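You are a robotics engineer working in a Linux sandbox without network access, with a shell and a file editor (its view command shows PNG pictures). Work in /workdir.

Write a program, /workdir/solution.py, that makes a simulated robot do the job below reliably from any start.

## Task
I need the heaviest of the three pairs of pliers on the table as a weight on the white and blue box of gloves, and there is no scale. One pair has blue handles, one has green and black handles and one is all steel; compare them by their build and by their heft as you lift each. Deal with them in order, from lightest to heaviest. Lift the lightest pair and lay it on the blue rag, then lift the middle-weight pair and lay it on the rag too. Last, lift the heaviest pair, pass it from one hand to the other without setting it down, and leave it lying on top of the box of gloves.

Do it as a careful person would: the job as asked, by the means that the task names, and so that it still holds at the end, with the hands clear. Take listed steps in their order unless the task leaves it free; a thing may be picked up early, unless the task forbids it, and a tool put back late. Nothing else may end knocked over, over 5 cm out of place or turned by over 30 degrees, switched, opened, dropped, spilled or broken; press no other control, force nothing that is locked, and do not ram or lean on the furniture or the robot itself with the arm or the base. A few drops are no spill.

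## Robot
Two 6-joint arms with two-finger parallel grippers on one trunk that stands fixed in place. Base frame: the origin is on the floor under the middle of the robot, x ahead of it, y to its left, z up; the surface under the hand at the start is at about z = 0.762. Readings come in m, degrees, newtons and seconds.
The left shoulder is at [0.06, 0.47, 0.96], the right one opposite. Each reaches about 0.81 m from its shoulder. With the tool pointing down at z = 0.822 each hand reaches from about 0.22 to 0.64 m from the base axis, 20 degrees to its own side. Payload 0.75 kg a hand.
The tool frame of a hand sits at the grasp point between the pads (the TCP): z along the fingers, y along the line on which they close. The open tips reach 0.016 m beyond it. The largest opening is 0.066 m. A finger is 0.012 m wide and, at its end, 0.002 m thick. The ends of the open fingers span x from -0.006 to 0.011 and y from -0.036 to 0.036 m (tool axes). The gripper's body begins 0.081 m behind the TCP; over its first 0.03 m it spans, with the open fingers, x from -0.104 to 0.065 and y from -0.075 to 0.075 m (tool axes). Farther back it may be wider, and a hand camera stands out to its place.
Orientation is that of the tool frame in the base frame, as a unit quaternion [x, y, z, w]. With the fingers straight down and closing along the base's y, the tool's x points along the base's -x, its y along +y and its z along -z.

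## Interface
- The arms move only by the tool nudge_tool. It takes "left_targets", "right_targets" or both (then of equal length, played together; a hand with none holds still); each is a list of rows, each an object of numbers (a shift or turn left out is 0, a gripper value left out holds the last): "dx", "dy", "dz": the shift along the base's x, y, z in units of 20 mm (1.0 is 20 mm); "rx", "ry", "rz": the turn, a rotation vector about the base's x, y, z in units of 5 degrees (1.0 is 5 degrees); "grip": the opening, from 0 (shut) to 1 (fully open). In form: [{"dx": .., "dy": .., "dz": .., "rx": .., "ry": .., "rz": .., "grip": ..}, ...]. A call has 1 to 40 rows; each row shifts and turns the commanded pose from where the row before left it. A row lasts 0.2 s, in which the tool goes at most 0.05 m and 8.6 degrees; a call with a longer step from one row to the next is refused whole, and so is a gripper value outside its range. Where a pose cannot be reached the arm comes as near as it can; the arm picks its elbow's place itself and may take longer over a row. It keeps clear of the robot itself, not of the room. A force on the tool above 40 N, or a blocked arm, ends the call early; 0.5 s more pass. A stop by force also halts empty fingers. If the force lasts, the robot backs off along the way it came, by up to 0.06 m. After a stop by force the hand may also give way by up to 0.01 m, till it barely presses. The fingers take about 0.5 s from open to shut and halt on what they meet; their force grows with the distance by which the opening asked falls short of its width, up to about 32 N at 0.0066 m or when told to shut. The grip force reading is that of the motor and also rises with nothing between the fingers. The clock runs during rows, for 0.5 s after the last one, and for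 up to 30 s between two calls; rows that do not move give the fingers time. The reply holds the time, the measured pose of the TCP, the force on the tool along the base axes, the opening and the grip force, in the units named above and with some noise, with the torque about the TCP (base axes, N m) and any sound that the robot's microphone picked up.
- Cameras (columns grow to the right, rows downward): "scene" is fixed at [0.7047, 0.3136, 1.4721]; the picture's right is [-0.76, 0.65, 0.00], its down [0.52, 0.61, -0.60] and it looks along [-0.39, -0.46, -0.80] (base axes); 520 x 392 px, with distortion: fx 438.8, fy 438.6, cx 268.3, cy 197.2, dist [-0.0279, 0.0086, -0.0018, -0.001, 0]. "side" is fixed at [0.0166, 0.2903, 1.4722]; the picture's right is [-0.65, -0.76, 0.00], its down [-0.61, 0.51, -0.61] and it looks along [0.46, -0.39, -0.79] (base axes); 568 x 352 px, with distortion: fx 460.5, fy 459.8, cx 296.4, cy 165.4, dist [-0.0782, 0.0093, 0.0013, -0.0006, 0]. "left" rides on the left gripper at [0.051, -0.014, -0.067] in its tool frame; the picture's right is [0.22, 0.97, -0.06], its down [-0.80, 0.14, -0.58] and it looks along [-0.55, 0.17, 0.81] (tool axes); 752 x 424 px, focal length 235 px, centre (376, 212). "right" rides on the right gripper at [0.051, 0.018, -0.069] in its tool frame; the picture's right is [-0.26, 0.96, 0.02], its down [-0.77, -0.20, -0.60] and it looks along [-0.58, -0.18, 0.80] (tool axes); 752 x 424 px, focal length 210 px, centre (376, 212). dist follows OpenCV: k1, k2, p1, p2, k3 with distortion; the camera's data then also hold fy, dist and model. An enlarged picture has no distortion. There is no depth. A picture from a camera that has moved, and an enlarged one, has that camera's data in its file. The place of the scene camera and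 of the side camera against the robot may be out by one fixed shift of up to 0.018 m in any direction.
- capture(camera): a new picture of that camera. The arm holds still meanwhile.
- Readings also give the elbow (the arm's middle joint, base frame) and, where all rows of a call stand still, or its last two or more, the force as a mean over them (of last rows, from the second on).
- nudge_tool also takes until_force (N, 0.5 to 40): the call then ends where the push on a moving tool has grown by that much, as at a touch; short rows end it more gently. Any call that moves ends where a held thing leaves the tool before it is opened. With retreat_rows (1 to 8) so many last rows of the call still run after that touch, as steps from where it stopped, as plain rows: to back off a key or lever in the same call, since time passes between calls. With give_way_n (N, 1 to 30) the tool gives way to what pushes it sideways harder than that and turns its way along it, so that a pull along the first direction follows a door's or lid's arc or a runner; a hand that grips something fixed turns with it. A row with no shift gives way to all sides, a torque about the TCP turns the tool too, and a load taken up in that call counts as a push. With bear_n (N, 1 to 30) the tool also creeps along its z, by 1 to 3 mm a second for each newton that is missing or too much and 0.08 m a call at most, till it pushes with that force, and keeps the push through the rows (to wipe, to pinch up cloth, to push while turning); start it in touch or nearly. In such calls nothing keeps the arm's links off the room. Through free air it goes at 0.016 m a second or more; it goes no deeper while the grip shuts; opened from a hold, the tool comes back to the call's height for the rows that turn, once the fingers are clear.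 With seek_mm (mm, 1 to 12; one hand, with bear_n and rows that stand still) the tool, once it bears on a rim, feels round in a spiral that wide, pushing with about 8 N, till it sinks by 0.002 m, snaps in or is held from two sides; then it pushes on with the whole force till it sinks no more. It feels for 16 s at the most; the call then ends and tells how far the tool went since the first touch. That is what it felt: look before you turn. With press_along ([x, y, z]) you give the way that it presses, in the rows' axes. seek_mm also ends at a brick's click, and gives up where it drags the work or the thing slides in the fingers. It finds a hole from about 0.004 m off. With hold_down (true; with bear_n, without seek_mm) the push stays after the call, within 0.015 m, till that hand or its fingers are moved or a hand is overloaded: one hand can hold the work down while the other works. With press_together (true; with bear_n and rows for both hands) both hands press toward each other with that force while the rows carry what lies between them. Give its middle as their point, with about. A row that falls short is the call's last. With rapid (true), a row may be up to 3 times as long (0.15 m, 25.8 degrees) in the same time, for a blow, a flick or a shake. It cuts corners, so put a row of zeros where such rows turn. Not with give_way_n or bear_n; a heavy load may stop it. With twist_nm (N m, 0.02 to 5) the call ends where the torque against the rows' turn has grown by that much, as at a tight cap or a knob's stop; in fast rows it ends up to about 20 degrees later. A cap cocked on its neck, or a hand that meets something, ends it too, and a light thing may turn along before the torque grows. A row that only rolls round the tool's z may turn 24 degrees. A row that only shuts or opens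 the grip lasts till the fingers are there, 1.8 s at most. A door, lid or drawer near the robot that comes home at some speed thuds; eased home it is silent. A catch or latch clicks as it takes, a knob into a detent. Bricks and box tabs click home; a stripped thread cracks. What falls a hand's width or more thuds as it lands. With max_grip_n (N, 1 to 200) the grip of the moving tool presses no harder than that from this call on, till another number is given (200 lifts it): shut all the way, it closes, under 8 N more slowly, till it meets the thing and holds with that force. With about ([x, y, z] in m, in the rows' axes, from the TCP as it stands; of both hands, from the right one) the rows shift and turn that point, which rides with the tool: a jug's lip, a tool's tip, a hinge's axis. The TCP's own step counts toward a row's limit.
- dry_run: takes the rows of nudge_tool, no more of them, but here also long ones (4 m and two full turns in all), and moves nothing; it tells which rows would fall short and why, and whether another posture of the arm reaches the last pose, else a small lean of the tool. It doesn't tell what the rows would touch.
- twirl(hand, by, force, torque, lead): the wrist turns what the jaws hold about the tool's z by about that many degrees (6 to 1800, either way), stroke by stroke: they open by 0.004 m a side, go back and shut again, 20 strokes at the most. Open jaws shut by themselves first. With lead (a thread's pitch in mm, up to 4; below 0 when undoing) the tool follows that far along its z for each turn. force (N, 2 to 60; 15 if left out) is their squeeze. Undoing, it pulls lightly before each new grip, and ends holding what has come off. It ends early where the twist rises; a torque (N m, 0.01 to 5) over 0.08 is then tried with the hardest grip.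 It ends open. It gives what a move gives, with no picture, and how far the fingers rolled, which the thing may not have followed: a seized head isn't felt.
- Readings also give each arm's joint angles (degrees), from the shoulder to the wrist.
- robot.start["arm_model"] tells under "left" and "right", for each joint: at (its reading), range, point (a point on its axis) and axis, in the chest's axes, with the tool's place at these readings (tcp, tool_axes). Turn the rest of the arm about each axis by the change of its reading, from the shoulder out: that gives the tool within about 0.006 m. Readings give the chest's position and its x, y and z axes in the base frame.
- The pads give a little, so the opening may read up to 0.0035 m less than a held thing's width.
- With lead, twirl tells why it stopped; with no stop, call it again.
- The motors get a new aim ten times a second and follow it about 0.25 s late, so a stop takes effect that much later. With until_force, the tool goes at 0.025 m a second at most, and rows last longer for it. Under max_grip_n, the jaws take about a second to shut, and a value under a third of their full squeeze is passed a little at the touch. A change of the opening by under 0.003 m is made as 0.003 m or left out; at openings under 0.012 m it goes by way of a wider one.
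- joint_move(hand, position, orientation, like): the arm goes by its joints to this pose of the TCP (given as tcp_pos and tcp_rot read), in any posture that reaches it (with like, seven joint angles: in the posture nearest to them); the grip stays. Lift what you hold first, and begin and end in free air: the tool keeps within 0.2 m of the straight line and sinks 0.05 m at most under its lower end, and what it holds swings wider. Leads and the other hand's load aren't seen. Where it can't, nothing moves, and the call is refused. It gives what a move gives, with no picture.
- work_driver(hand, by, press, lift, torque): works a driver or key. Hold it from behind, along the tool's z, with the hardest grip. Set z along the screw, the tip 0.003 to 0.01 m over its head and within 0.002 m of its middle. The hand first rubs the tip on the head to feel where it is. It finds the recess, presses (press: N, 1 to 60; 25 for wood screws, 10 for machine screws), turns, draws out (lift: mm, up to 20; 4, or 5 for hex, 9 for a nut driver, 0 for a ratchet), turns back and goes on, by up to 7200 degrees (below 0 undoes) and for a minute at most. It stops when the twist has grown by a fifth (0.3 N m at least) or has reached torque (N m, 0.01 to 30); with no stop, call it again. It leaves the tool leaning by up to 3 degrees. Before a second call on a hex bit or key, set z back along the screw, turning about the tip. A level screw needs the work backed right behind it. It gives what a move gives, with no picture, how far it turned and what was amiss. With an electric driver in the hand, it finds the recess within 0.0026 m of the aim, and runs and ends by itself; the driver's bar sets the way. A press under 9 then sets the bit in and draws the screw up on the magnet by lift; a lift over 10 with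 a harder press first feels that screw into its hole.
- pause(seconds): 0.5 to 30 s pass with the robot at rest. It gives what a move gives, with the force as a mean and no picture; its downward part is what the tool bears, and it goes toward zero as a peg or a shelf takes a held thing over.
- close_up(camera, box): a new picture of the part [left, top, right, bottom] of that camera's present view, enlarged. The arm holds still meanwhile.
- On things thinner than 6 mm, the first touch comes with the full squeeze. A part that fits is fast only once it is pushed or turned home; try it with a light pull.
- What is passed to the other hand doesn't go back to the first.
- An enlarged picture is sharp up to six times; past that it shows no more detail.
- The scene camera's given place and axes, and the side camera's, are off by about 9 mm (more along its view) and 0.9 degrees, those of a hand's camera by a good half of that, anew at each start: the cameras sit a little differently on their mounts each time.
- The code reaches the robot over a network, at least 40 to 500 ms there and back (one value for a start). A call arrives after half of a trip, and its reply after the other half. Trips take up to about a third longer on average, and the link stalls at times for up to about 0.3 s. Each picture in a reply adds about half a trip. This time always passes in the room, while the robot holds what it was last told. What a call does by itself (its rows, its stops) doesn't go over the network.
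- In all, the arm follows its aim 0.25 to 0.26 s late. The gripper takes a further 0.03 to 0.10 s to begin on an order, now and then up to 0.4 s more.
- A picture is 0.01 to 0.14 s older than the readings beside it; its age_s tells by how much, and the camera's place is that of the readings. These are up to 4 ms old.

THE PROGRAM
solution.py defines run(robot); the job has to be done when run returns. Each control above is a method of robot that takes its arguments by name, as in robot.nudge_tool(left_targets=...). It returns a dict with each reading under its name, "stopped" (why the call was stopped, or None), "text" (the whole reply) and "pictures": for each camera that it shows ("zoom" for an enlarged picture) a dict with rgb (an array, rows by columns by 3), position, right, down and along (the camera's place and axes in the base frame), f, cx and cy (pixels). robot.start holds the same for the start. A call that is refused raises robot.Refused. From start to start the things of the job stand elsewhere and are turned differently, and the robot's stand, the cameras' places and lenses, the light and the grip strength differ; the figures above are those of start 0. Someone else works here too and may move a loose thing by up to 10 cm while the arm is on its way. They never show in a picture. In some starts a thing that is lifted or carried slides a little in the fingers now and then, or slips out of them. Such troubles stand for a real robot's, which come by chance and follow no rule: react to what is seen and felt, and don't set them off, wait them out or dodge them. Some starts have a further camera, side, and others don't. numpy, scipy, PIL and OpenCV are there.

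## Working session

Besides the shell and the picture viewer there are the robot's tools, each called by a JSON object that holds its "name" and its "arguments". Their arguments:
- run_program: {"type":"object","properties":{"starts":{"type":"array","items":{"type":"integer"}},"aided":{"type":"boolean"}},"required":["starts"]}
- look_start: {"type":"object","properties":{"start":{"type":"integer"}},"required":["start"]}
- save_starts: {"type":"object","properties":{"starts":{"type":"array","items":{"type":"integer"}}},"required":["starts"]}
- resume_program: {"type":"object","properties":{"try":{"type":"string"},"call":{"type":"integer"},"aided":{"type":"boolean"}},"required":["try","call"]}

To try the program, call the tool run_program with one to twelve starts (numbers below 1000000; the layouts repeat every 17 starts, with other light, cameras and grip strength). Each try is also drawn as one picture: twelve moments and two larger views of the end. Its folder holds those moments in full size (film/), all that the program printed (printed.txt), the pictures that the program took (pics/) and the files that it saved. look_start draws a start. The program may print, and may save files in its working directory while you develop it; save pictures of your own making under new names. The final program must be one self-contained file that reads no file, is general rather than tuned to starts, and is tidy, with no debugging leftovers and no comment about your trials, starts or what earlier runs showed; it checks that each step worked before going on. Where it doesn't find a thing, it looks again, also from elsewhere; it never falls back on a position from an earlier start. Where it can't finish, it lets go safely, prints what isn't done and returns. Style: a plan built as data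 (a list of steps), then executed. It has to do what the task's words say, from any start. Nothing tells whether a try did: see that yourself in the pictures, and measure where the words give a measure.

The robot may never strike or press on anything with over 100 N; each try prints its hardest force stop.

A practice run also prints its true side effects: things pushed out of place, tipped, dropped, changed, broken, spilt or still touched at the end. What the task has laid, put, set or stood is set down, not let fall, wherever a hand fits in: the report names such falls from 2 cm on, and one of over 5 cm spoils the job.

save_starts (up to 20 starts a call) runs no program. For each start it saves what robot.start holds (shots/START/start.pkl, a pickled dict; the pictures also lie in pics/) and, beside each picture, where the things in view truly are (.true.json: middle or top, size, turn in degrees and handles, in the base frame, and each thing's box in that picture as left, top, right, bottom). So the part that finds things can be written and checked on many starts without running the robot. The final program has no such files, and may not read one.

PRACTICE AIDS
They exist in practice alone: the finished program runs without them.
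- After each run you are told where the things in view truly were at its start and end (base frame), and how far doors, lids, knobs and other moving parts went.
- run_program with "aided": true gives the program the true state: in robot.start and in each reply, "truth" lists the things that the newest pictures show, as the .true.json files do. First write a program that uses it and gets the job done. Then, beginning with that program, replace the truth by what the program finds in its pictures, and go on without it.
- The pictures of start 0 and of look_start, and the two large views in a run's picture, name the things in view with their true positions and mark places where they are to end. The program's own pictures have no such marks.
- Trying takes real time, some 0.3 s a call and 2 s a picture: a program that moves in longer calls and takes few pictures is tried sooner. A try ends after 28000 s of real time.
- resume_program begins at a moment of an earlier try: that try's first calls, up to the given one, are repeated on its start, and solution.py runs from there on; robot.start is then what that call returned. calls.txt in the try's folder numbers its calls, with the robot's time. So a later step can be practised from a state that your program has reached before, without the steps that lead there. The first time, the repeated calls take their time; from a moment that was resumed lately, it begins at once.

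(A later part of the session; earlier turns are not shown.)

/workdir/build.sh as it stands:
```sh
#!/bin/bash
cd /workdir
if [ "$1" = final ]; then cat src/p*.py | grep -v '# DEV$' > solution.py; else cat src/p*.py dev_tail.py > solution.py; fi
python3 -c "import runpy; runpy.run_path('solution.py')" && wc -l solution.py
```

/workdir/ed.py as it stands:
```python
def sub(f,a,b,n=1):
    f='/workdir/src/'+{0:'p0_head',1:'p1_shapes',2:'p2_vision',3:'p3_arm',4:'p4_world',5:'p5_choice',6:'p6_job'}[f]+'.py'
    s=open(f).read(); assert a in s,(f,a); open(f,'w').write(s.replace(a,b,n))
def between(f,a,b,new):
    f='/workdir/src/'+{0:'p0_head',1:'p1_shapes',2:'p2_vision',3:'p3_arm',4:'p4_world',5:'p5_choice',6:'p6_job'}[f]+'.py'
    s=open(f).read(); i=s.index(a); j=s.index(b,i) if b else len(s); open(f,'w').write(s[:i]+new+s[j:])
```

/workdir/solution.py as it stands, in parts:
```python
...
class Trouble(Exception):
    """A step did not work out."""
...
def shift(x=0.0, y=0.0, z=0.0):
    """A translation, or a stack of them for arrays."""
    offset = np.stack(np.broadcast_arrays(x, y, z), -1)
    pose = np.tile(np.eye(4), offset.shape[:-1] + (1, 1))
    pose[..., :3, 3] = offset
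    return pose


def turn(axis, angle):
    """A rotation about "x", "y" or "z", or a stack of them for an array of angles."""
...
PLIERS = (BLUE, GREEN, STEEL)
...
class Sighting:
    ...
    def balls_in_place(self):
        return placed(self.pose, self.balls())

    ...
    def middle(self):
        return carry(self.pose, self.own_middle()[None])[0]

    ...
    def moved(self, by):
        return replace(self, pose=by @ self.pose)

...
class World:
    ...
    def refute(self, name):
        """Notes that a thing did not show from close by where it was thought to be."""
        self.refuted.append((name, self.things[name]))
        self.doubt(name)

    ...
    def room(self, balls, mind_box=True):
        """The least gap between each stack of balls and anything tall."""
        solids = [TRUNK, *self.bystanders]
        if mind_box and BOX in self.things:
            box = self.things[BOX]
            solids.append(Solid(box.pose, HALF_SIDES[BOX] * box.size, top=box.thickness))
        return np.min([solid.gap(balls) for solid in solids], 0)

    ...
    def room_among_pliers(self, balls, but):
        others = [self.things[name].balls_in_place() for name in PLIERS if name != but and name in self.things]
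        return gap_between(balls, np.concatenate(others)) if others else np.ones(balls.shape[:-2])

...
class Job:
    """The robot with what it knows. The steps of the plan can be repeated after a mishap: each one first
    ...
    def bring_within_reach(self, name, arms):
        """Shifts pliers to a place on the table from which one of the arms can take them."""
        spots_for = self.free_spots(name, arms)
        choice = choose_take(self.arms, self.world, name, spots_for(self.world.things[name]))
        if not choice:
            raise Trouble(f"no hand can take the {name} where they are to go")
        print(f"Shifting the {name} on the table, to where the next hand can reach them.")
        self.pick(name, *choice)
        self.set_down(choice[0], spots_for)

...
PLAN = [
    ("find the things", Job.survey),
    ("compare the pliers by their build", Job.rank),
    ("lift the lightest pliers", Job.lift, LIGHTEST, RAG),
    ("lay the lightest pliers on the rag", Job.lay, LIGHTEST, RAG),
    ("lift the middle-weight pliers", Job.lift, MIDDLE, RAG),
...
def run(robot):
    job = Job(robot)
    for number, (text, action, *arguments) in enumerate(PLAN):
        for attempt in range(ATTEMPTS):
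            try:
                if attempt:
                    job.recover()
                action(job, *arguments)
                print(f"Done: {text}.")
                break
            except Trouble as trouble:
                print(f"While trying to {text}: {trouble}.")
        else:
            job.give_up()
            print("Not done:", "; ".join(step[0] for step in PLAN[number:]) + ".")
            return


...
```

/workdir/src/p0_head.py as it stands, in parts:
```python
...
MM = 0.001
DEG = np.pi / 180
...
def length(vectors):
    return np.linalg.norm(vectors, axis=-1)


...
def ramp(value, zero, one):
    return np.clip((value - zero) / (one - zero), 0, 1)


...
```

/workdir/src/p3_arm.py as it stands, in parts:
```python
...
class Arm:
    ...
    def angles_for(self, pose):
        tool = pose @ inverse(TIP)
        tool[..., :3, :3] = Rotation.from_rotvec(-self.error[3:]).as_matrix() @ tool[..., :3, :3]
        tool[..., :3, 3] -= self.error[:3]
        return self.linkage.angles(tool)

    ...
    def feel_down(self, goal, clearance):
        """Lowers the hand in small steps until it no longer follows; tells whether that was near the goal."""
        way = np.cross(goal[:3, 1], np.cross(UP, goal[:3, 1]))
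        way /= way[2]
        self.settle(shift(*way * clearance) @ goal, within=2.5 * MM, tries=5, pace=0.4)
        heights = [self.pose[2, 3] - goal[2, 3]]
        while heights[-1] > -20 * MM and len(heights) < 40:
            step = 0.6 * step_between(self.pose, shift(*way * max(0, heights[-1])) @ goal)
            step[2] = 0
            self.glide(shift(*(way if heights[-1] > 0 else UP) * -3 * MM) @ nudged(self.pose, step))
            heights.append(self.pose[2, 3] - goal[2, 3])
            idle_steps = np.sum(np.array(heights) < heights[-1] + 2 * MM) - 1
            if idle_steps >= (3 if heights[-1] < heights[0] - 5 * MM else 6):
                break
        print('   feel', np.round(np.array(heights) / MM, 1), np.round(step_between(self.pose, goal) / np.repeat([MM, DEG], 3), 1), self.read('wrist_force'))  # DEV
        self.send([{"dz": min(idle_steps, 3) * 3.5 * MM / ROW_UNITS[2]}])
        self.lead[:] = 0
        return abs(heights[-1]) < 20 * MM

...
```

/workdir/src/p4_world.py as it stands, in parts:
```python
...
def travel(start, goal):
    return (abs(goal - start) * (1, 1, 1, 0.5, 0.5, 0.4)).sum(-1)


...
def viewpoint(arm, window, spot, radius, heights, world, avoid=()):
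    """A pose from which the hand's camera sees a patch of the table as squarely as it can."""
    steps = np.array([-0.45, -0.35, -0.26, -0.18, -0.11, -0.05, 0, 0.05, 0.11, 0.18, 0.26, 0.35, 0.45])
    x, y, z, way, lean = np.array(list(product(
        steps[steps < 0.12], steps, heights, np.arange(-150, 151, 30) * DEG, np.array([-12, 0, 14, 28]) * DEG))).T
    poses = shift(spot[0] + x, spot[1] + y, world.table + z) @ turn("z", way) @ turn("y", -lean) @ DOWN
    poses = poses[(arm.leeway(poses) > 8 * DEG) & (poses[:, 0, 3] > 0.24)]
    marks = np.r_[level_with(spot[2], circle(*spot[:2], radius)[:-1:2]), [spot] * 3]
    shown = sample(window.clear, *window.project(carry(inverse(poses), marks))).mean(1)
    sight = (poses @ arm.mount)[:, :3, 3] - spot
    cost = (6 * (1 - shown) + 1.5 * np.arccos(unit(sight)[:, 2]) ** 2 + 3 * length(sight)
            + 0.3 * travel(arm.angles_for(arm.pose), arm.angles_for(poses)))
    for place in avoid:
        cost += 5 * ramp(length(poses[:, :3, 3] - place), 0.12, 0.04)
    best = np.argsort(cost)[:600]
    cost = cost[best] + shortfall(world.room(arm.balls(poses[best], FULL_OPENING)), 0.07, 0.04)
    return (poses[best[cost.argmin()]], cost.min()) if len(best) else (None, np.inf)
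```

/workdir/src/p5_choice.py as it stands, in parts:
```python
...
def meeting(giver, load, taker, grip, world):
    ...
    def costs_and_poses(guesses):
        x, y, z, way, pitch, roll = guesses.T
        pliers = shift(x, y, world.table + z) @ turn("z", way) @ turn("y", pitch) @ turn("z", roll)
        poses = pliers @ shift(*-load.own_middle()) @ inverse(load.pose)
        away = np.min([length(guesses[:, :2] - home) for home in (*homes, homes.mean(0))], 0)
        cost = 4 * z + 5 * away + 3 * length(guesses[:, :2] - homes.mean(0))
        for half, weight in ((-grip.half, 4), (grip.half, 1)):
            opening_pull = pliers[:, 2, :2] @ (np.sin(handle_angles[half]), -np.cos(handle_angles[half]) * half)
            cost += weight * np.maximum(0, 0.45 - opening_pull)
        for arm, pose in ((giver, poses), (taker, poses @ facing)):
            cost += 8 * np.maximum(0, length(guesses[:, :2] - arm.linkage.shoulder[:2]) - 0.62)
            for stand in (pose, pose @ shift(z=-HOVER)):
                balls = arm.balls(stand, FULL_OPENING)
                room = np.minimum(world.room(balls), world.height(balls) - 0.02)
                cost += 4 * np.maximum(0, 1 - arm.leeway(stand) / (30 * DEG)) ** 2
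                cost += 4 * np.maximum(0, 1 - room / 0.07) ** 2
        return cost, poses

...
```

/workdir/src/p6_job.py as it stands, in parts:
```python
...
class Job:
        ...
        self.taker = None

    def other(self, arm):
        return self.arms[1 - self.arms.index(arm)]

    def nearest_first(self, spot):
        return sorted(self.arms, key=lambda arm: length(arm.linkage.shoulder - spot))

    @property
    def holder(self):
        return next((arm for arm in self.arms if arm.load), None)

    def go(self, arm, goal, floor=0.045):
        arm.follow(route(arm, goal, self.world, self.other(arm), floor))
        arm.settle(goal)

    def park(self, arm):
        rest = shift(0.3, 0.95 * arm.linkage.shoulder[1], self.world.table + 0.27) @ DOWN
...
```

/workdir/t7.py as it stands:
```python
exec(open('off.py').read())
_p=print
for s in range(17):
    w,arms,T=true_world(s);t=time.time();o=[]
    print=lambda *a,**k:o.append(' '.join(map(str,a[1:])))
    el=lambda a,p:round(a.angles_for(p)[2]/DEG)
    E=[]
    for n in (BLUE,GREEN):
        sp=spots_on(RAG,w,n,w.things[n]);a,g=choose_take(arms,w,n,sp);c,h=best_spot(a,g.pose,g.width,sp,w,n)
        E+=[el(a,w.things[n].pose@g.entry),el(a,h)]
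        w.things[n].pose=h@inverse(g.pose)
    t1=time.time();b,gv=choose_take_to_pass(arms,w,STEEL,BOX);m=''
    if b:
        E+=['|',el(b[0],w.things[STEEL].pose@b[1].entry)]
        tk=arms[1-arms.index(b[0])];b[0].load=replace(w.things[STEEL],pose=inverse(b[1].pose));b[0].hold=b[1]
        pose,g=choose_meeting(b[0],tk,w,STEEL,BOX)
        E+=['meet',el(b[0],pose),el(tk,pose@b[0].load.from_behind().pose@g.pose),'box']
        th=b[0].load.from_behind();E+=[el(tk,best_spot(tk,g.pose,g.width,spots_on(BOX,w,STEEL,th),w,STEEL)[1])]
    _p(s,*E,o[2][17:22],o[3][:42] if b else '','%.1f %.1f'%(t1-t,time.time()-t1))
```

```bash
cd /workdir && python3 - <<'E'
from ed import *
sub(5,'''            cost += 8 * np.maximum(0, length(guesses[:, :2] - arm.linkage.shoulder[:2]) - 0.62)
''','''            cost += 8 * np.maximum(0, length(guesses[:, :2] - arm.linkage.shoulder[:2]) - 0.62) + 4 * arm.stretch(pose)
''')
sub(3,'''    @property
    def pose(self):''','''    def stretch(self, pose):
        """From 0 to 1, how straight the elbow is: friction in a straight arm feigns large forces."""
        return ramp(self.angles_for(pose)[..., 2], 75 * DEG, 20 * DEG) ** 2

    @property
    def pose(self):''')
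sub(4,'''            + 0.3 * travel(arm.angles_for(arm.pose), arm.angles_for(poses)))''','''            + 0.3 * travel(arm.angles_for(arm.pose), arm.angles_for(poses)) + 0.6 * arm.stretch(poses))''')
sub(3,'''        while heights[-1] > -20 * MM and len(heights) < 40:''','''        while heights[-1] > -28 * MM and len(heights) < 40:''')
sub(3,'''        return abs(heights[-1]) < 20 * MM''','''        return -28 * MM < heights[-1] < 20 * MM''')
E
python3 t7.py
```

```text
0 51 74 63 95 | 59 meet 85 70 box 69 2.58  1.58 (array([0.45, 0.03, 0.92]), array([ 0 0.8 15.1
1 45 96 60 84 | 39 meet 85 79 box 74 3.53  1.75 (array([ 0.4 , -0.01,  0.95]), array( 0.6 12.1
2 58 99 80 92 | 53 meet 96 72 box 61 3.2 ( 2.59 (array([0.37, 0.04, 1.02]), array([-0 0.7 15.1
3 45 87 64 93 | 48 meet 82 70 box 71 3.58  1.76 (array([ 0.45, -0.  ,  0.92]), array( 0.6 15.3
4 59 90 75 103 | 60 meet 92 75 box 72 3.33  2.45 (array([ 0.36, -0.  ,  1.  ]), array( 0.6 16.7
5 74 115 90 103 | 80 meet 111 76 box 83 2.31  1.88 (array([0.37, 0.07, 0.96]), array([ 0 0.7 18.4
6 56 73 58 73 | 54 meet 76 83 box 51 2.62  1.87 (array([0.43, 0.  , 0.96]), array([ 0 0.7 9.6
7 58 101 73 90 | 32 meet 96 78 box 94 7.53  1.49 (array([0.44, 0.04, 0.95]), array([ 0 0.7 15.7
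8 58 104 77 95 | 39 meet 98 77 box 87 4.47  1.5 (array([0.39, 0.07, 0.95]), array([-0. 0.6 17.5
9 66 86 68 97 | 56 meet 96 73 box 71 2.97  1.73 (array([0.42, 0.05, 0.97]), array([ 0 0.6 13.4
10 87 71 98 69 inf N  0.7 6.9
11 50 68 46 85 | 46 meet 80 76 box 55 3.08  1.65 (array([0.44, 0.01, 0.96]), array([-0 0.7 16.3
12 35 95 37 86 | 34 meet 77 69 box 61 6.08  1.76 (array([ 0.46, -0.02,  0.97]), array( 0.7 16.9
13 90 103 92 96 | 65 meet 101 76 box 44 4.93  4.18 (array([0.31, 0.09, 0.95]), array([-0 0.7 9.0
14 55 92 62 90 | 46 meet 84 87 box 79 3.84  2.45 (array([0.45, 0.02, 1.02]), array([ 0 0.6 16.6
15 53 101 78 95 | 58 meet 99 73 box 82 3.06  1.78 (array([0.41, 0.02, 0.94]), array([ 0 0.7 16.6
16 96 105 89 114 | 53 meet 117 87 box 57 2.88  2.4 (array([0.34, 0.07, 0.96]), array([ 0. 0.6 16.0
```

```bash
cd /workdir && python3 - <<'E'
from ed import *
sub(6,'''        if not choice:
            raise Trouble(f"no hand can take the {name} where they are to go")''','''        if not choice:
            self.world.refute(name)
            raise Trouble(f"no hand can take the {name} where they are to go")''')
sub(4,'"""Notes that a thing did not show from close by where it was thought to be."""','"""Notes that a sighting of a thing led nowhere, so that it is believed less the next time."""')
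sub(6,'''            except Trouble as trouble:''','''            except (Trouble, robot.Refused) as trouble:''')
E
cat > dev_move.py <<'E'


_rank, _lay, _done = Job.rank, Job.lay, set()
def _mislead(job, name):
    if name in _done: return
    _done.add(name)
    w = job.world; rng = np.random.default_rng(int(w.table * 1e7) + len(_done)); t = w.things[name]
    for _ in range(200):
        a, r = rng.uniform(0, 6.28), rng.uniform(0.05, 0.1)
        c = t.middle * (1, 1, 0)
        new = t.moved(shift(*(c + (r * np.cos(a), r * np.sin(a), 0))) @ turn('z', rng.uniform(-.5, .5)) @ shift(*-c))
        if not 0.3 < new.middle[0] < 0.56: continue
        if name not in PLIERS or (w.room(new.balls_in_place()) > 0.04 and w.room_among_pliers(new.balls_in_place(), name) > 0.02): break
    print('   MISLEAD', name, new.middle - t.middle)
    w.things[name] = new
def _rank2(job):
    _rank(job)
    for n in PLIERS: _mislead(job, n)
def _lay2(job, rank, support):
    _mislead(job, support)
    _lay(job, rank, support)
PLAN[:] = [(t, {_rank: _rank2, _lay: _lay2}.get(f, f), *a) for t, f, *a in PLAN]
E
./build.sh && cat dev_move.py >> solution.py && python3 -c "import runpy; runpy.run_path('solution.py')"
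```

```text
2017 solution.py
```

{"name": "run_program", "arguments": {"starts": [68,69,70,71,72,75], "aided": true}}

```text
start 68: the program ran to its end; ended at 452 s after 279 calls; force stops 0; side effects: none; picture: runs/014_start68/film.png
truly, at the start (base frame, m): small blue pliers middle [0.441, 0.041, 0.766], turned 69.0 degrees; blue rag middle [0.41, 0.184, 0.766], its own corners [[0.322, 0.258, 0.765], [0.337, 0.101, 0.766], [0.493, 0.113, 0.769], [0.479, 0.269, 0.766]], 100% lying open; green handled pliers middle [0.37, -0.062, 0.767], turned 84.0 degrees; multitool pliers middle [0.563, 0.122, 0.77], turned 77.0 degrees; box of nitrile gloves middle [0.478, -0.164, 0.795], turned -97.0 degrees; green handled pliers handle middle [0.36, -0.052, 0.767], turned to 0.0 degrees (shut 0.0, open 32.0); small blue pliers handle middle [0.435, 0.053, 0.766], turned to 0.0 degrees (shut 0.0, open 32.0); folded used tissue middle [0.404, -0.355, 0.767], its own corners [[0.398, -0.322, 0.765], [0.396, -0.322, 0.765], [0.395, -0.323, 0.766], [0.398, -0.323, 0.766]], 29% lying open; medium flat screwdriver bit middle [0.484, -0.311, 0.768], turned 134.0 degrees; large cross screwdriver bit middle [0.491, -0.336, 0.768], turned -176.0 degrees; bit extension middle [0.505, -0.337, 0.769], turned -89.0 degrees; cleaner spray trigger middle [0.702, 0.24, 0.943], turned to -0.0 degrees (shut 0.0, open 20.0); multitool handle middle [0.616, 0.133, 0.771], turned to 0.0 degrees (shut 42.0, open 0.0); sandpaper sheet middle [0.57, -0.305, 0.763], its own corners [[0.569, -0.248, 0.763], [0.513, -0.309, 0.763], [0.57, -0.362, 0.763], [0.626, -0.301, 0.763]], 100% lying open; open reel housing middle [0.457, -0.412, 0.773], turned -117.0 degrees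; cleaner spray middle [0.689, 0.212, 0.875], turned -114.0 degrees
truly, at the end (base frame, m): small blue pliers middle [0.415, 0.158, 0.771], turned 164.0 degrees; blue rag middle [0.409, 0.187, 0.766], its own corners [[0.323, 0.259, 0.765], [0.34, 0.103, 0.766], [0.486, 0.114, 0.769], [0.479, 0.271, 0.766]], 99% lying open; green handled pliers middle [0.41, 0.222, 0.771], turned 160.0 degrees; multitool pliers middle [0.506, -0.149, 0.836], turned 102.0 degrees; box of nitrile gloves middle [0.478, -0.164, 0.795], turned -97.0 degrees; greasy tissue shred middle [0.302, -0.509, 0.767], turned -131.0 degrees; greasy tissue wad middle [0.335, -0.533, 0.768]; greasy tissue shred middle [0.362, -0.49, 0.768], turned -173.0 degrees; sandpaper strip middle [0.349, -0.512, 0.765], turned -139.0 degrees; sandpaper strip middle [0.313, -0.54, 0.765], turned -127.0 degrees; red screwdriver middle [0.367, -0.563, 0.771], turned -179.0 degrees; greasy tissue shred middle [0.376, -0.522, 0.768], turned -172.0 degrees; aluminium work tray middle [0.391, -0.474, 0.775], turned -91.0 degrees; greasy tissue shred middle [0.398, -0.477, 0.766], turned 162.0 degrees; sandpaper strip middle [0.305, -0.577, 0.765], turned -55.0 degrees; sandpaper strip middle [0.289, -0.58, 0.765], turned -103.0 degrees
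truly, parts that move: green handled pliers handle turns from 0 (shut) to 32 (open) degrees: 0 at the start, 0 to 0 on the way, -0 at the end; small blue pliers handle turns from 0 (shut) to 32 (open) degrees: 0 at the start, 0 to 0 on the way, -0 at the end; cleaner spray trigger turns from 0 (shut) to 20 (open) degrees: -0 at the start, -0 to -0 on the way, -0 at the end; multitool handle turns from 42 (shut) to 0 (open) degrees: 0 at the start, 0 to 4.5 on the way, 0.2 at the end; black reel crank turns from 0 (shut) to 360 (open) degrees: 0 at the start, 0 to 0 on the way, 0 at the end; gold spooled reel crank turns from 0 (shut) to 360 (open) degrees: 0 at the start, 0 to 0 on the way, 0 at the end

start 69: the program ran to its end; ended at 566 s after 297 calls; force stops 0; side effects: none; picture: runs/014_start69/film.png
truly, at the start (base frame, m): small blue pliers middle [0.386, -0.019, 0.769], turned -10.0 degrees; blue rag middle [0.394, 0.149, 0.768], its own corners [[0.311, 0.228, 0.768], [0.316, 0.07, 0.768], [0.472, 0.072, 0.771], [0.469, 0.229, 0.769]], 100% lying open; green handled pliers middle [0.284, -0.061, 0.77], turned 88.0 degrees; multitool pliers middle [0.564, 0.022, 0.773], turned 139.0 degrees; box of nitrile gloves middle [0.441, -0.192, 0.798], turned 174.0 degrees; small blue pliers handle middle [0.397, -0.01, 0.769], turned to 0.0 degrees (shut 0.0, open 32.0); green handled pliers handle middle [0.273, -0.052, 0.77], turned to 0.0 degrees (shut 0.0, open 32.0); medium flat screwdriver bit middle [0.436, -0.35, 0.77], turned 130.0 degrees; large cross screwdriver bit middle [0.441, -0.375, 0.77], turned 180.0 degrees; folded used tissue middle [0.353, -0.389, 0.77], its own corners [[0.349, -0.356, 0.768], [0.347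, -0.356, 0.768], [0.346, -0.356, 0.768], [0.349, -0.356, 0.769]], 29% lying open; bit extension middle [0.455, -0.377, 0.772], turned -92.0 degrees; multitool handle middle [0.579, 0.073, 0.773], turned to 0.0 degrees (shut 42.0, open 0.0); black reel crank middle [0.553, -0.326, 0.777], turned to 0.0 degrees (shut 0.0, open 360.0); sandpaper sheet middle [0.522, -0.35, 0.765], its own corners [[0.525, -0.293, 0.765], [0.465, -0.35, 0.765], [0.518, -0.407, 0.765], [0.578, -0.35, 0.765]], 100% lying open; black reel bail middle [0.631, -0.248, 0.807], turned to 0.0 degrees (shut 0.0, open 100.0); cleaner spray trigger middle [0.669, 0.217, 0.946], turned to -0.0 degrees (shut 0.0, open 20.0)
truly, at the end (base frame, m): small blue pliers middle [0.358, 0.154, 0.774], turned 88.0 degrees; blue rag middle [0.392, 0.154, 0.768], its own corners [[0.31, 0.233, 0.768], [0.314, 0.078, 0.768], [0.469, 0.081, 0.771], [0.465, 0.233, 0.769]], 100% lying open; green handled pliers middle [0.42, 0.151, 0.774], turned -85.0 degrees; multitool pliers middle [0.438, -0.218, 0.839], turned 13.0 degrees; box of nitrile gloves middle [0.441, -0.192, 0.798], turned 174.0 degrees; aluminium work tray middle [0.332, -0.506, 0.778], turned -95.0 degrees; folded used tissue middle [0.353, -0.389, 0.77], its own corners [[0.349, -0.356, 0.768], [0.347, -0.356, 0.768], [0.346, -0.356, 0.768], [0.349, -0.356, 0.769]], 29% lying open; greasy tissue shred middle [0.339, -0.511, 0.769], turned 158.0 degrees; greasy tissue shred middle [0.302, -0.521, 0.77], turned -177.0 degrees; open reel housing middle [0.402, -0.45, 0.776], turned -121.0 degrees; sandpaper strip middle [0.385, -0.506, 0.767], turned 159.0 degrees; sandpaper strip middle [0.288, -0.542, 0.767], turned -142.0 degrees; sandpaper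 strip middle [0.333, -0.544, 0.767], turned -164.0 degrees; greasy tissue shred middle [0.314, -0.553, 0.771], turned -176.0 degrees; greasy tissue shred middle [0.402, -0.509, 0.77], turned -163.0 degrees; greasy tissue shred middle [0.241, -0.536, 0.77], turned -134.0 degrees
truly, parts that move: small blue pliers handle turns from 0 (shut) to 32 (open) degrees: 0 at the start, 0 to 0 on the way, -0 at the end; green handled pliers handle turns from 0 (shut) to 32 (open) degrees: 0 at the start, 0 to 0 on the way, -0 at the end; multitool handle turns from 42 (shut) to 0 (open) degrees: 0 at the start, 0 to 0.6 on the way, 0.1 at the end; black reel crank turns from 0 (shut) to 360 (open) degrees: 0 at the start, 0 to 0 on the way, 0 at the end; black reel bail turns from 0 (shut) to 100 (open) degrees: 0 at the start, 0 to 0 on the way, 0 at the end; cleaner spray trigger turns from 0 (shut) to 20 (open) degrees: -0 at the start, -0 to -0 on the way, -0 at the end; black reel drag knob turns from 0 (shut) to 270 (open) degrees: 90 at the start, 90 to 90 on the way, 90 at the end; black reel spool turns from 0 (shut) to 360 (open) degrees: -0 at the start, -0 to -0 on the way, -0 at the end

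start 70: the program ran to its end; ended at 580 s after 371 calls; force stops 6, the hardest at 41 N; side effects: glove box was pushed out of place; multitool is still touched; picture: runs/014_start70/film.png
truly, at the start (base frame, m): small blue pliers middle [0.402, 0.109, 0.77], turned 3.0 degrees; blue rag middle [0.352, 0.212, 0.769], its own corners [[0.256, 0.276, 0.769], [0.288, 0.121, 0.769], [0.442, 0.151, 0.772], [0.411, 0.305, 0.769]], 100% lying open; green handled pliers middle [0.291, -0.053, 0.771], turned 91.0 degrees; multitool pliers middle [0.517, 0.126, 0.774], turned 24.0 degrees; box of nitrile gloves middle [0.457, -0.108, 0.799], turned -1.0 degrees; green handled pliers handle middle [0.28, -0.045, 0.771], turned to 0.0 degrees (shut 0.0, open 32.0); cleaner spray trigger middle [0.615, 0.289, 0.946], turned to -0.0 degrees (shut 0.0, open 20.0); small blue pliers handle middle [0.411, 0.12, 0.77], turned to 0.0 degrees (shut 0.0, open 32.0); cleaner spray middle [0.608, 0.259, 0.878], turned -104.0 degrees; multitool handle middle [0.558, 0.091, 0.774], turned to 0.0 degrees (shut 42.0, open 0.0); medium flat screwdriver bit middle [0.482, -0.271, 0.771], turned 140.0 degrees; folded used tissue middle [0.407, -0.324, 0.77], its own corners [[0.397, -0.292, 0.768], [0.395, -0.292, 0.769], [0.395, -0.293, 0.769], [0.398, -0.292, 0.77]], 29% lying open; jar lid middle [0.676, 0.142, 0.861], turned -99.0 degrees; large cross screwdriver bit middle [0.491, -0.295, 0.771], turned -170.0 degrees; bit extension middle [0.505, -0.294, 0.772], turned -82.0 degrees; waste oil jar middle [0.676, 0.142, 0.815], turned -99.0 degrees
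truly, at the end (base frame, m): small blue pliers middle [0.381, 0.217, 0.774], turned 106.0 degrees; blue rag middle [0.349, 0.214, 0.769], its own corners [[0.257, 0.279, 0.769], [0.286, 0.124, 0.769], [0.436, 0.152, 0.772], [0.412, 0.303, 0.769]], 100% lying open; green handled pliers middle [0.314, 0.202, 0.775], turned -73.0 degrees; multitool pliers middle [0.308, -0.448, 1.006], turned 54.0 degrees; box of nitrile gloves middle [0.502, -0.07, 0.799], turned 2.0 degrees; multitool handle middle [0.316, -0.417, 0.999], turned to 42.0 degrees (shut 42.0, open 0.0); greasy tissue shred middle [0.323, -0.489, 0.771], turned -124.0 degrees; greasy tissue shred middle [0.38, -0.463, 0.771], turned -167.0 degrees; greasy tissue wad middle [0.358, -0.508, 0.771]; sandpaper strip middle [0.37, -0.486, 0.768], turned -132.0 degrees; aluminium work tray middle [0.407, -0.443, 0.778], turned -85.0 degrees; greasy tissue shred middle [0.398, -0.493, 0.771], turned -166.0 degrees; sandpaper strip middle [0.399, -0.468, 0.768], turned 168.0 degrees; red screwdriver middle [0.394, -0.535, 0.774], turned -173.0 degrees; greasy tissue shred middle [0.415, -0.446, 0.77], turned 169.0 degrees; sandpaper strip middle [0.415, -0.48, 0.768], turned -154.0 degrees
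truly, parts that move: green handled pliers handle turns from 0 (shut) to 32 (open) degrees: 0 at the start, 0 to 0 on the way, -0 at the end; cleaner spray trigger turns from 0 (shut) to 20 (open) degrees: -0 at the start, -0 to -0 on the way, -0 at the end; small blue pliers handle turns from 0 (shut) to 32 (open) degrees: 0 at the start, 0 to 0 on the way, -0 at the end; multitool handle turns from 42 (shut) to 0 (open) degrees: 0 at the start, 0 to 42 on the way, 42 at the end; black reel crank turns from 0 (shut) to 360 (open) degrees: 0 at the start, 0 to 0.2 on the way, 0.2 at the end; black reel rotor turns from 0 (shut) to 360 (open) degrees: 0 at the start, 0 to 1.1 on the way, 1.1 at the end; black reel spool turns from 0 (shut) to 360 (open) degrees: -0 at the start, -0 to -0 on the way, 0 at the end; black reel bail turns from 0 (shut) to 100 (open) degrees: 0 at the start, 0 to 0 on the way, 0 at the end

start 71: the program ran to its end; ended at 464 s after 267 calls; force stops 0; side effects: none; picture: runs/014_start71/film.png
truly, at the start (base frame, m): small blue pliers middle [0.438, -0.034, 0.759], turned 85.0 degrees; blue rag middle [0.441, 0.181, 0.759], its own corners [[0.358, 0.26, 0.758], [0.362, 0.102, 0.759], [0.519, 0.104, 0.762], [0.516, 0.261, 0.759]], 100% lying open; green handled pliers middle [0.398, 0.027, 0.76], turned 82.0 degrees; multitool pliers middle [0.619, 0.088, 0.763], turned 118.0 degrees; box of nitrile gloves middle [0.49, -0.177, 0.788], turned -171.0 degrees; green handled pliers handle middle [0.388, 0.038, 0.76], turned to 0.0 degrees (shut 0.0, open 32.0); cleaner spray trigger middle [0.679, 0.254, 0.936], turned to -0.0 degrees (shut 0.0, open 20.0); cleaner spray middle [0.655, 0.236, 0.868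], turned -143.0 degrees; small blue pliers handle middle [0.428, -0.024, 0.759], turned to 0.0 degrees (shut 0.0, open 32.0); multitool handle middle [0.651, 0.13, 0.764], turned to 0.0 degrees (shut 42.0, open 0.0); folded used tissue middle [0.399, -0.357, 0.76], its own corners [[0.395, -0.324, 0.758], [0.393, -0.324, 0.758], [0.392, -0.324, 0.759], [0.395, -0.324, 0.759]], 29% lying open; medium flat screwdriver bit middle [0.482, -0.318, 0.761], turned 130.0 degrees; large cross screwdriver bit middle [0.487, -0.344, 0.761], turned 180.0 degrees
truly, at the end (base frame, m): small blue pliers middle [0.438, 0.212, 0.764], turned -154.0 degrees; blue rag middle [0.437, 0.182, 0.759], its own corners [[0.358, 0.264, 0.758], [0.361, 0.107, 0.759], [0.512, 0.105, 0.762], [0.509, 0.26, 0.759]], 99% lying open; green handled pliers middle [0.459, 0.172, 0.764], turned -133.0 degrees; multitool pliers middle [0.495, -0.147, 0.829], turned -149.0 degrees; box of nitrile gloves middle [0.49, -0.177, 0.788], turned -171.0 degrees; greasy tissue shred middle [0.348, -0.489, 0.761], turned -177.0 degrees; greasy tissue shred middle [0.286, -0.504, 0.76], turned -135.0 degrees; aluminium work tray middle [0.378, -0.474, 0.768], turned -95.0 degrees; sandpaper strip middle [0.333, -0.51, 0.758], turned -142.0 degrees; greasy tissue wad middle [0.318, -0.529, 0.761]; greasy tissue shred middle [0.385, -0.478, 0.759], turned 158.0 degrees; greasy tissue shred middle [0.36, -0.521, 0.761], turned -176.0 degrees; sandpaper strip middle [0.296, -0.535, 0.758], turned -131.0 degrees; red screwdriver middle [0.348, -0.562, 0.764], turned 177.0 degrees; sandpaper strip middle [0.379, -0.512, 0.758], turned -164.0 degrees; spool shaft middle [0.393, -0.522, 0.759], turned -145.0 degrees
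truly, parts that move: green handled pliers handle turns from 0 (shut) to 32 (open) degrees: 0 at the start, 0 to 0 on the way, -0 at the end; cleaner spray trigger turns from 0 (shut) to 20 (open) degrees: -0 at the start, -0 to -0 on the way, -0 at the end; small blue pliers handle turns from 0 (shut) to 32 (open) degrees: 0 at the start, 0 to 0 on the way, -0 at the end; multitool handle turns from 42 (shut) to 0 (open) degrees: 0 at the start, 0 to 8.8 on the way, 4.5 at the end; black reel crank turns from 0 (shut) to 360 (open) degrees: 0 at the start, 0 to 0 on the way, 0 at the end; black reel rotor turns from 0 (shut) to 360 (open) degrees: 0 at the start, 0 to 0 on the way, 0 at the end; gold spooled reel crank turns from 0 (shut) to 360 (open) degrees: 0 at the start, 0 to 0 on the way, 0 at the end; gold spooled reel bail turns from 0 (shut) to 100 (open) degrees: 0 at the start, 0 to 0 on the way, 0 at the end

start 72: the program ran to its end; ended at 457 s after 285 calls; force stops 0; side effects: none; picture: runs/014_start72/film.png
truly, at the start (base frame, m): small blue pliers middle [0.386, 0.004, 0.764], turned 78.0 degrees; blue rag middle [0.371, 0.169, 0.763], its own corners [[0.285, 0.244, 0.763], [0.297, 0.087, 0.763], [0.453, 0.097, 0.766], [0.442, 0.253, 0.763]], 100% lying open; green handled pliers middle [0.273, -0.017, 0.765], turned 83.0 degrees; multitool pliers middle [0.525, 0.092, 0.768], turned 2.0 degrees; box of nitrile gloves middle [0.41, -0.177, 0.793], turned -91.0 degrees; green handled pliers handle middle [0.263, -0.007, 0.765], turned to 0.0 degrees (shut 0.0, open 32.0); small blue pliers handle middle [0.378, 0.015, 0.764], turned to 0.0 degrees (shut 0.0, open 32.0); cleaner spray trigger middle [0.625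, 0.234, 0.94], turned to -0.0 degrees (shut 0.0, open 20.0); cleaner spray middle [0.609, 0.208, 0.872], turned -121.0 degrees; medium flat screwdriver bit middle [0.437, -0.327, 0.765], turned 133.0 degrees; multitool handle middle [0.549, 0.044, 0.768], turned to 0.0 degrees (shut 42.0, open 0.0); folded used tissue middle [0.356, -0.369, 0.764], its own corners [[0.351, -0.336, 0.762], [0.348, -0.337, 0.763], [0.348, -0.337, 0.763], [0.351, -0.337, 0.764]], 29% lying open; large cross screwdriver bit middle [0.443, -0.352, 0.765], turned -177.0 degrees; bit extension middle [0.457, -0.353, 0.766], turned -90.0 degrees; sandpaper sheet middle [0.522, -0.322, 0.76], its own corners [[0.523, -0.265, 0.76], [0.466, -0.325, 0.76], [0.522, -0.379, 0.76], [0.579, -0.319, 0.76]], 100% lying open; open reel housing middle [0.408, -0.428, 0.771], turned -118.0 degrees
truly, at the end (base frame, m): small blue pliers middle [0.349, 0.173, 0.768], turned 94.0 degrees; blue rag middle [0.374, 0.176, 0.763], its own corners [[0.289, 0.249, 0.763], [0.3, 0.093, 0.763], [0.455, 0.108, 0.766], [0.441, 0.262, 0.763]], 100% lying open; green handled pliers middle [0.411, 0.185, 0.769], turned 113.0 degrees; multitool pliers middle [0.376, -0.138, 0.834], turned -60.0 degrees; box of nitrile gloves middle [0.41, -0.177, 0.793], turned -91.0 degrees; aluminium work tray middle [0.341, -0.488, 0.772], turned -92.0 degrees; greasy tissue shred middle [0.311, -0.504, 0.765], turned -174.0 degrees; greasy tissue shred middle [0.348, -0.492, 0.764], turned 161.0 degrees; sandpaper strip middle [0.298, -0.526, 0.762], turned -140.0 degrees; greasy tissue shred middle [0.325, -0.536, 0.765], turned -173.0 degrees; greasy tissue shred middle [0.251, -0.522, 0.765], turned -132.0 degrees; sandpaper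 strip middle [0.344, -0.525, 0.762], turned -161.0 degrees; greasy tissue wad middle [0.284, -0.546, 0.765]; spool shaft middle [0.358, -0.535, 0.764], turned -142.0 degrees; sandpaper strip middle [0.393, -0.485, 0.762], turned 162.0 degrees; folded used tissue middle [0.356, -0.369, 0.764], its own corners [[0.351, -0.336, 0.762], [0.348, -0.337, 0.763], [0.348, -0.337, 0.763], [0.351, -0.337, 0.764]], 29% lying open
truly, parts that move: green handled pliers handle turns from 0 (shut) to 32 (open) degrees: 0 at the start, 0 to 0 on the way, -0 at the end; small blue pliers handle turns from 0 (shut) to 32 (open) degrees: 0 at the start, 0 to 0 on the way, -0 at the end; cleaner spray trigger turns from 0 (shut) to 20 (open) degrees: -0 at the start, -0 to -0 on the way, -0 at the end; multitool handle turns from 42 (shut) to 0 (open) degrees: 0 at the start, 0 to 31.6 on the way, 0.9 at the end; black reel crank turns from 0 (shut) to 360 (open) degrees: 0 at the start, 0 to 0 on the way, 0 at the end; gold spooled reel crank turns from 0 (shut) to 360 (open) degrees: 0 at the start, 0 to 0 on the way, 0 at the end; black reel rotor turns from 0 (shut) to 360 (open) degrees: 0 at the start, 0 to 0 on the way, 0 at the end

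start 75: the program ran to its end; ended at 533 s after 265 calls; force stops 0; side effects: none; picture: runs/014_start75/film.png
truly, at the start (base frame, m): small blue pliers middle [0.411, 0.028, 0.765], turned -72.0 degrees; blue rag middle [0.405, 0.192, 0.764], its own corners [[0.319, 0.268, 0.764], [0.33, 0.111, 0.764], [0.486, 0.119, 0.767], [0.476, 0.276, 0.765]], 100% lying open; green handled pliers middle [0.302, 0.012, 0.766], turned 61.0 degrees; multitool pliers middle [0.601, 0.126, 0.769], turned 86.0 degrees; box of nitrile gloves middle [0.415, -0.148, 0.794], turned -174.0 degrees; green handled pliers handle middle [0.296, 0.025, 0.766], turned to 0.0 degrees (shut 0.0, open 32.0); small blue pliers handle middle [0.423, 0.023, 0.765], turned to 0.0 degrees (shut 0.0, open 32.0); cleaner spray trigger middle [0.623, 0.285, 0.941], turned to -0.0 degrees (shut 0.0, open 20.0); cleaner spray middle [0.62, 0.254, 0.873], turned -96.0 degrees; black reel crank middle [0.595, -0.149, 0.772], turned to 0.0 degrees (shut 0.0, open 360.0); medium flat screwdriver bit middle [0.467, -0.304, 0.766], turned 132.0 degrees; folded used tissue middle [0.386, -0.346, 0.765], its own corners [[0.381, -0.313, 0.763], [0.378, -0.314, 0.764], [0.378, -0.314, 0.764], [0.381, -0.314, 0.765]], 29% lying open; black reel middle [0.622, -0.199, 0.81], turned -7.0 degrees; large cross screwdriver bit middle [0.473, -0.329, 0.766], turned -178.0 degrees; multitool handle middle [0.651, 0.144, 0.769], turned to 0.0 degrees (shut 42.0, open 0.0); bit extension middle [0.487, -0.331, 0.767], turned -90.0 degrees
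truly, at the end (base frame, m): small blue pliers middle [0.43, 0.196, 0.769], turned -92.0 degrees; blue rag middle [0.403, 0.191, 0.764], its own corners [[0.316, 0.265, 0.764], [0.331, 0.109, 0.764], [0.483, 0.119, 0.767], [0.473, 0.273, 0.765]], 100% lying open; green handled pliers middle [0.372, 0.184, 0.77], turned -86.0 degrees; multitool pliers middle [0.409, -0.175, 0.835], turned 26.0 degrees; box of nitrile gloves middle [0.415, -0.148, 0.794], turned -174.0 degrees; greasy tissue shred middle [0.28, -0.498, 0.766], turned -132.0 degrees; greasy tissue shred middle [0.34, -0.48, 0.766], turned -175.0 degrees; greasy tissue wad middle [0.312, -0.522, 0.766]; sandpaper strip middle [0.327, -0.502, 0.763], turned -140.0 degrees; aluminium work tray middle [0.369, -0.465, 0.773], turned -92.0 degrees; greasy tissue shred middle [0.353, -0.512, 0.766], turned -174.0 degrees; greasy tissue shred middle [0.377, -0.468, 0.765], turned 161.0 degrees; sandpaper strip middle [0.29, -0.529, 0.763], turned -128.0 degrees; red screwdriver middle [0.344, -0.553, 0.769], turned 179.0 degrees; sandpaper strip middle [0.372, -0.502, 0.763], turned -161.0 degrees; spool shaft middle [0.386, -0.512, 0.765], turned -142.0 degrees
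truly, parts that move: green handled pliers handle turns from 0 (shut) to 32 (open) degrees: 0 at the start, 0 to 0 on the way, -0 at the end; small blue pliers handle turns from 0 (shut) to 32 (open) degrees: 0 at the start, 0 to 0 on the way, -0 at the end; cleaner spray trigger turns from 0 (shut) to 20 (open) degrees: -0 at the start, -0 to -0 on the way, -0 at the end; black reel crank turns from 0 (shut) to 360 (open) degrees: 0 at the start, 0 to 0 on the way, 0 at the end; multitool handle turns from 42 (shut) to 0 (open) degrees: 0 at the start, 0 to 0.8 on the way, 0 at the end; black reel rotor turns from 0 (shut) to 360 (open) degrees: 0 at the start, 0 to 0 on the way, 0 at the end; black reel bail turns from 0 (shut) to 100 (open) degrees: 0 at the start, 0 to 0 on the way, 0 at the end; black reel spool turns from 0 (shut) to 360 (open) degrees: -0 at the start, -0 to -0 on the way, -0 at the end
```

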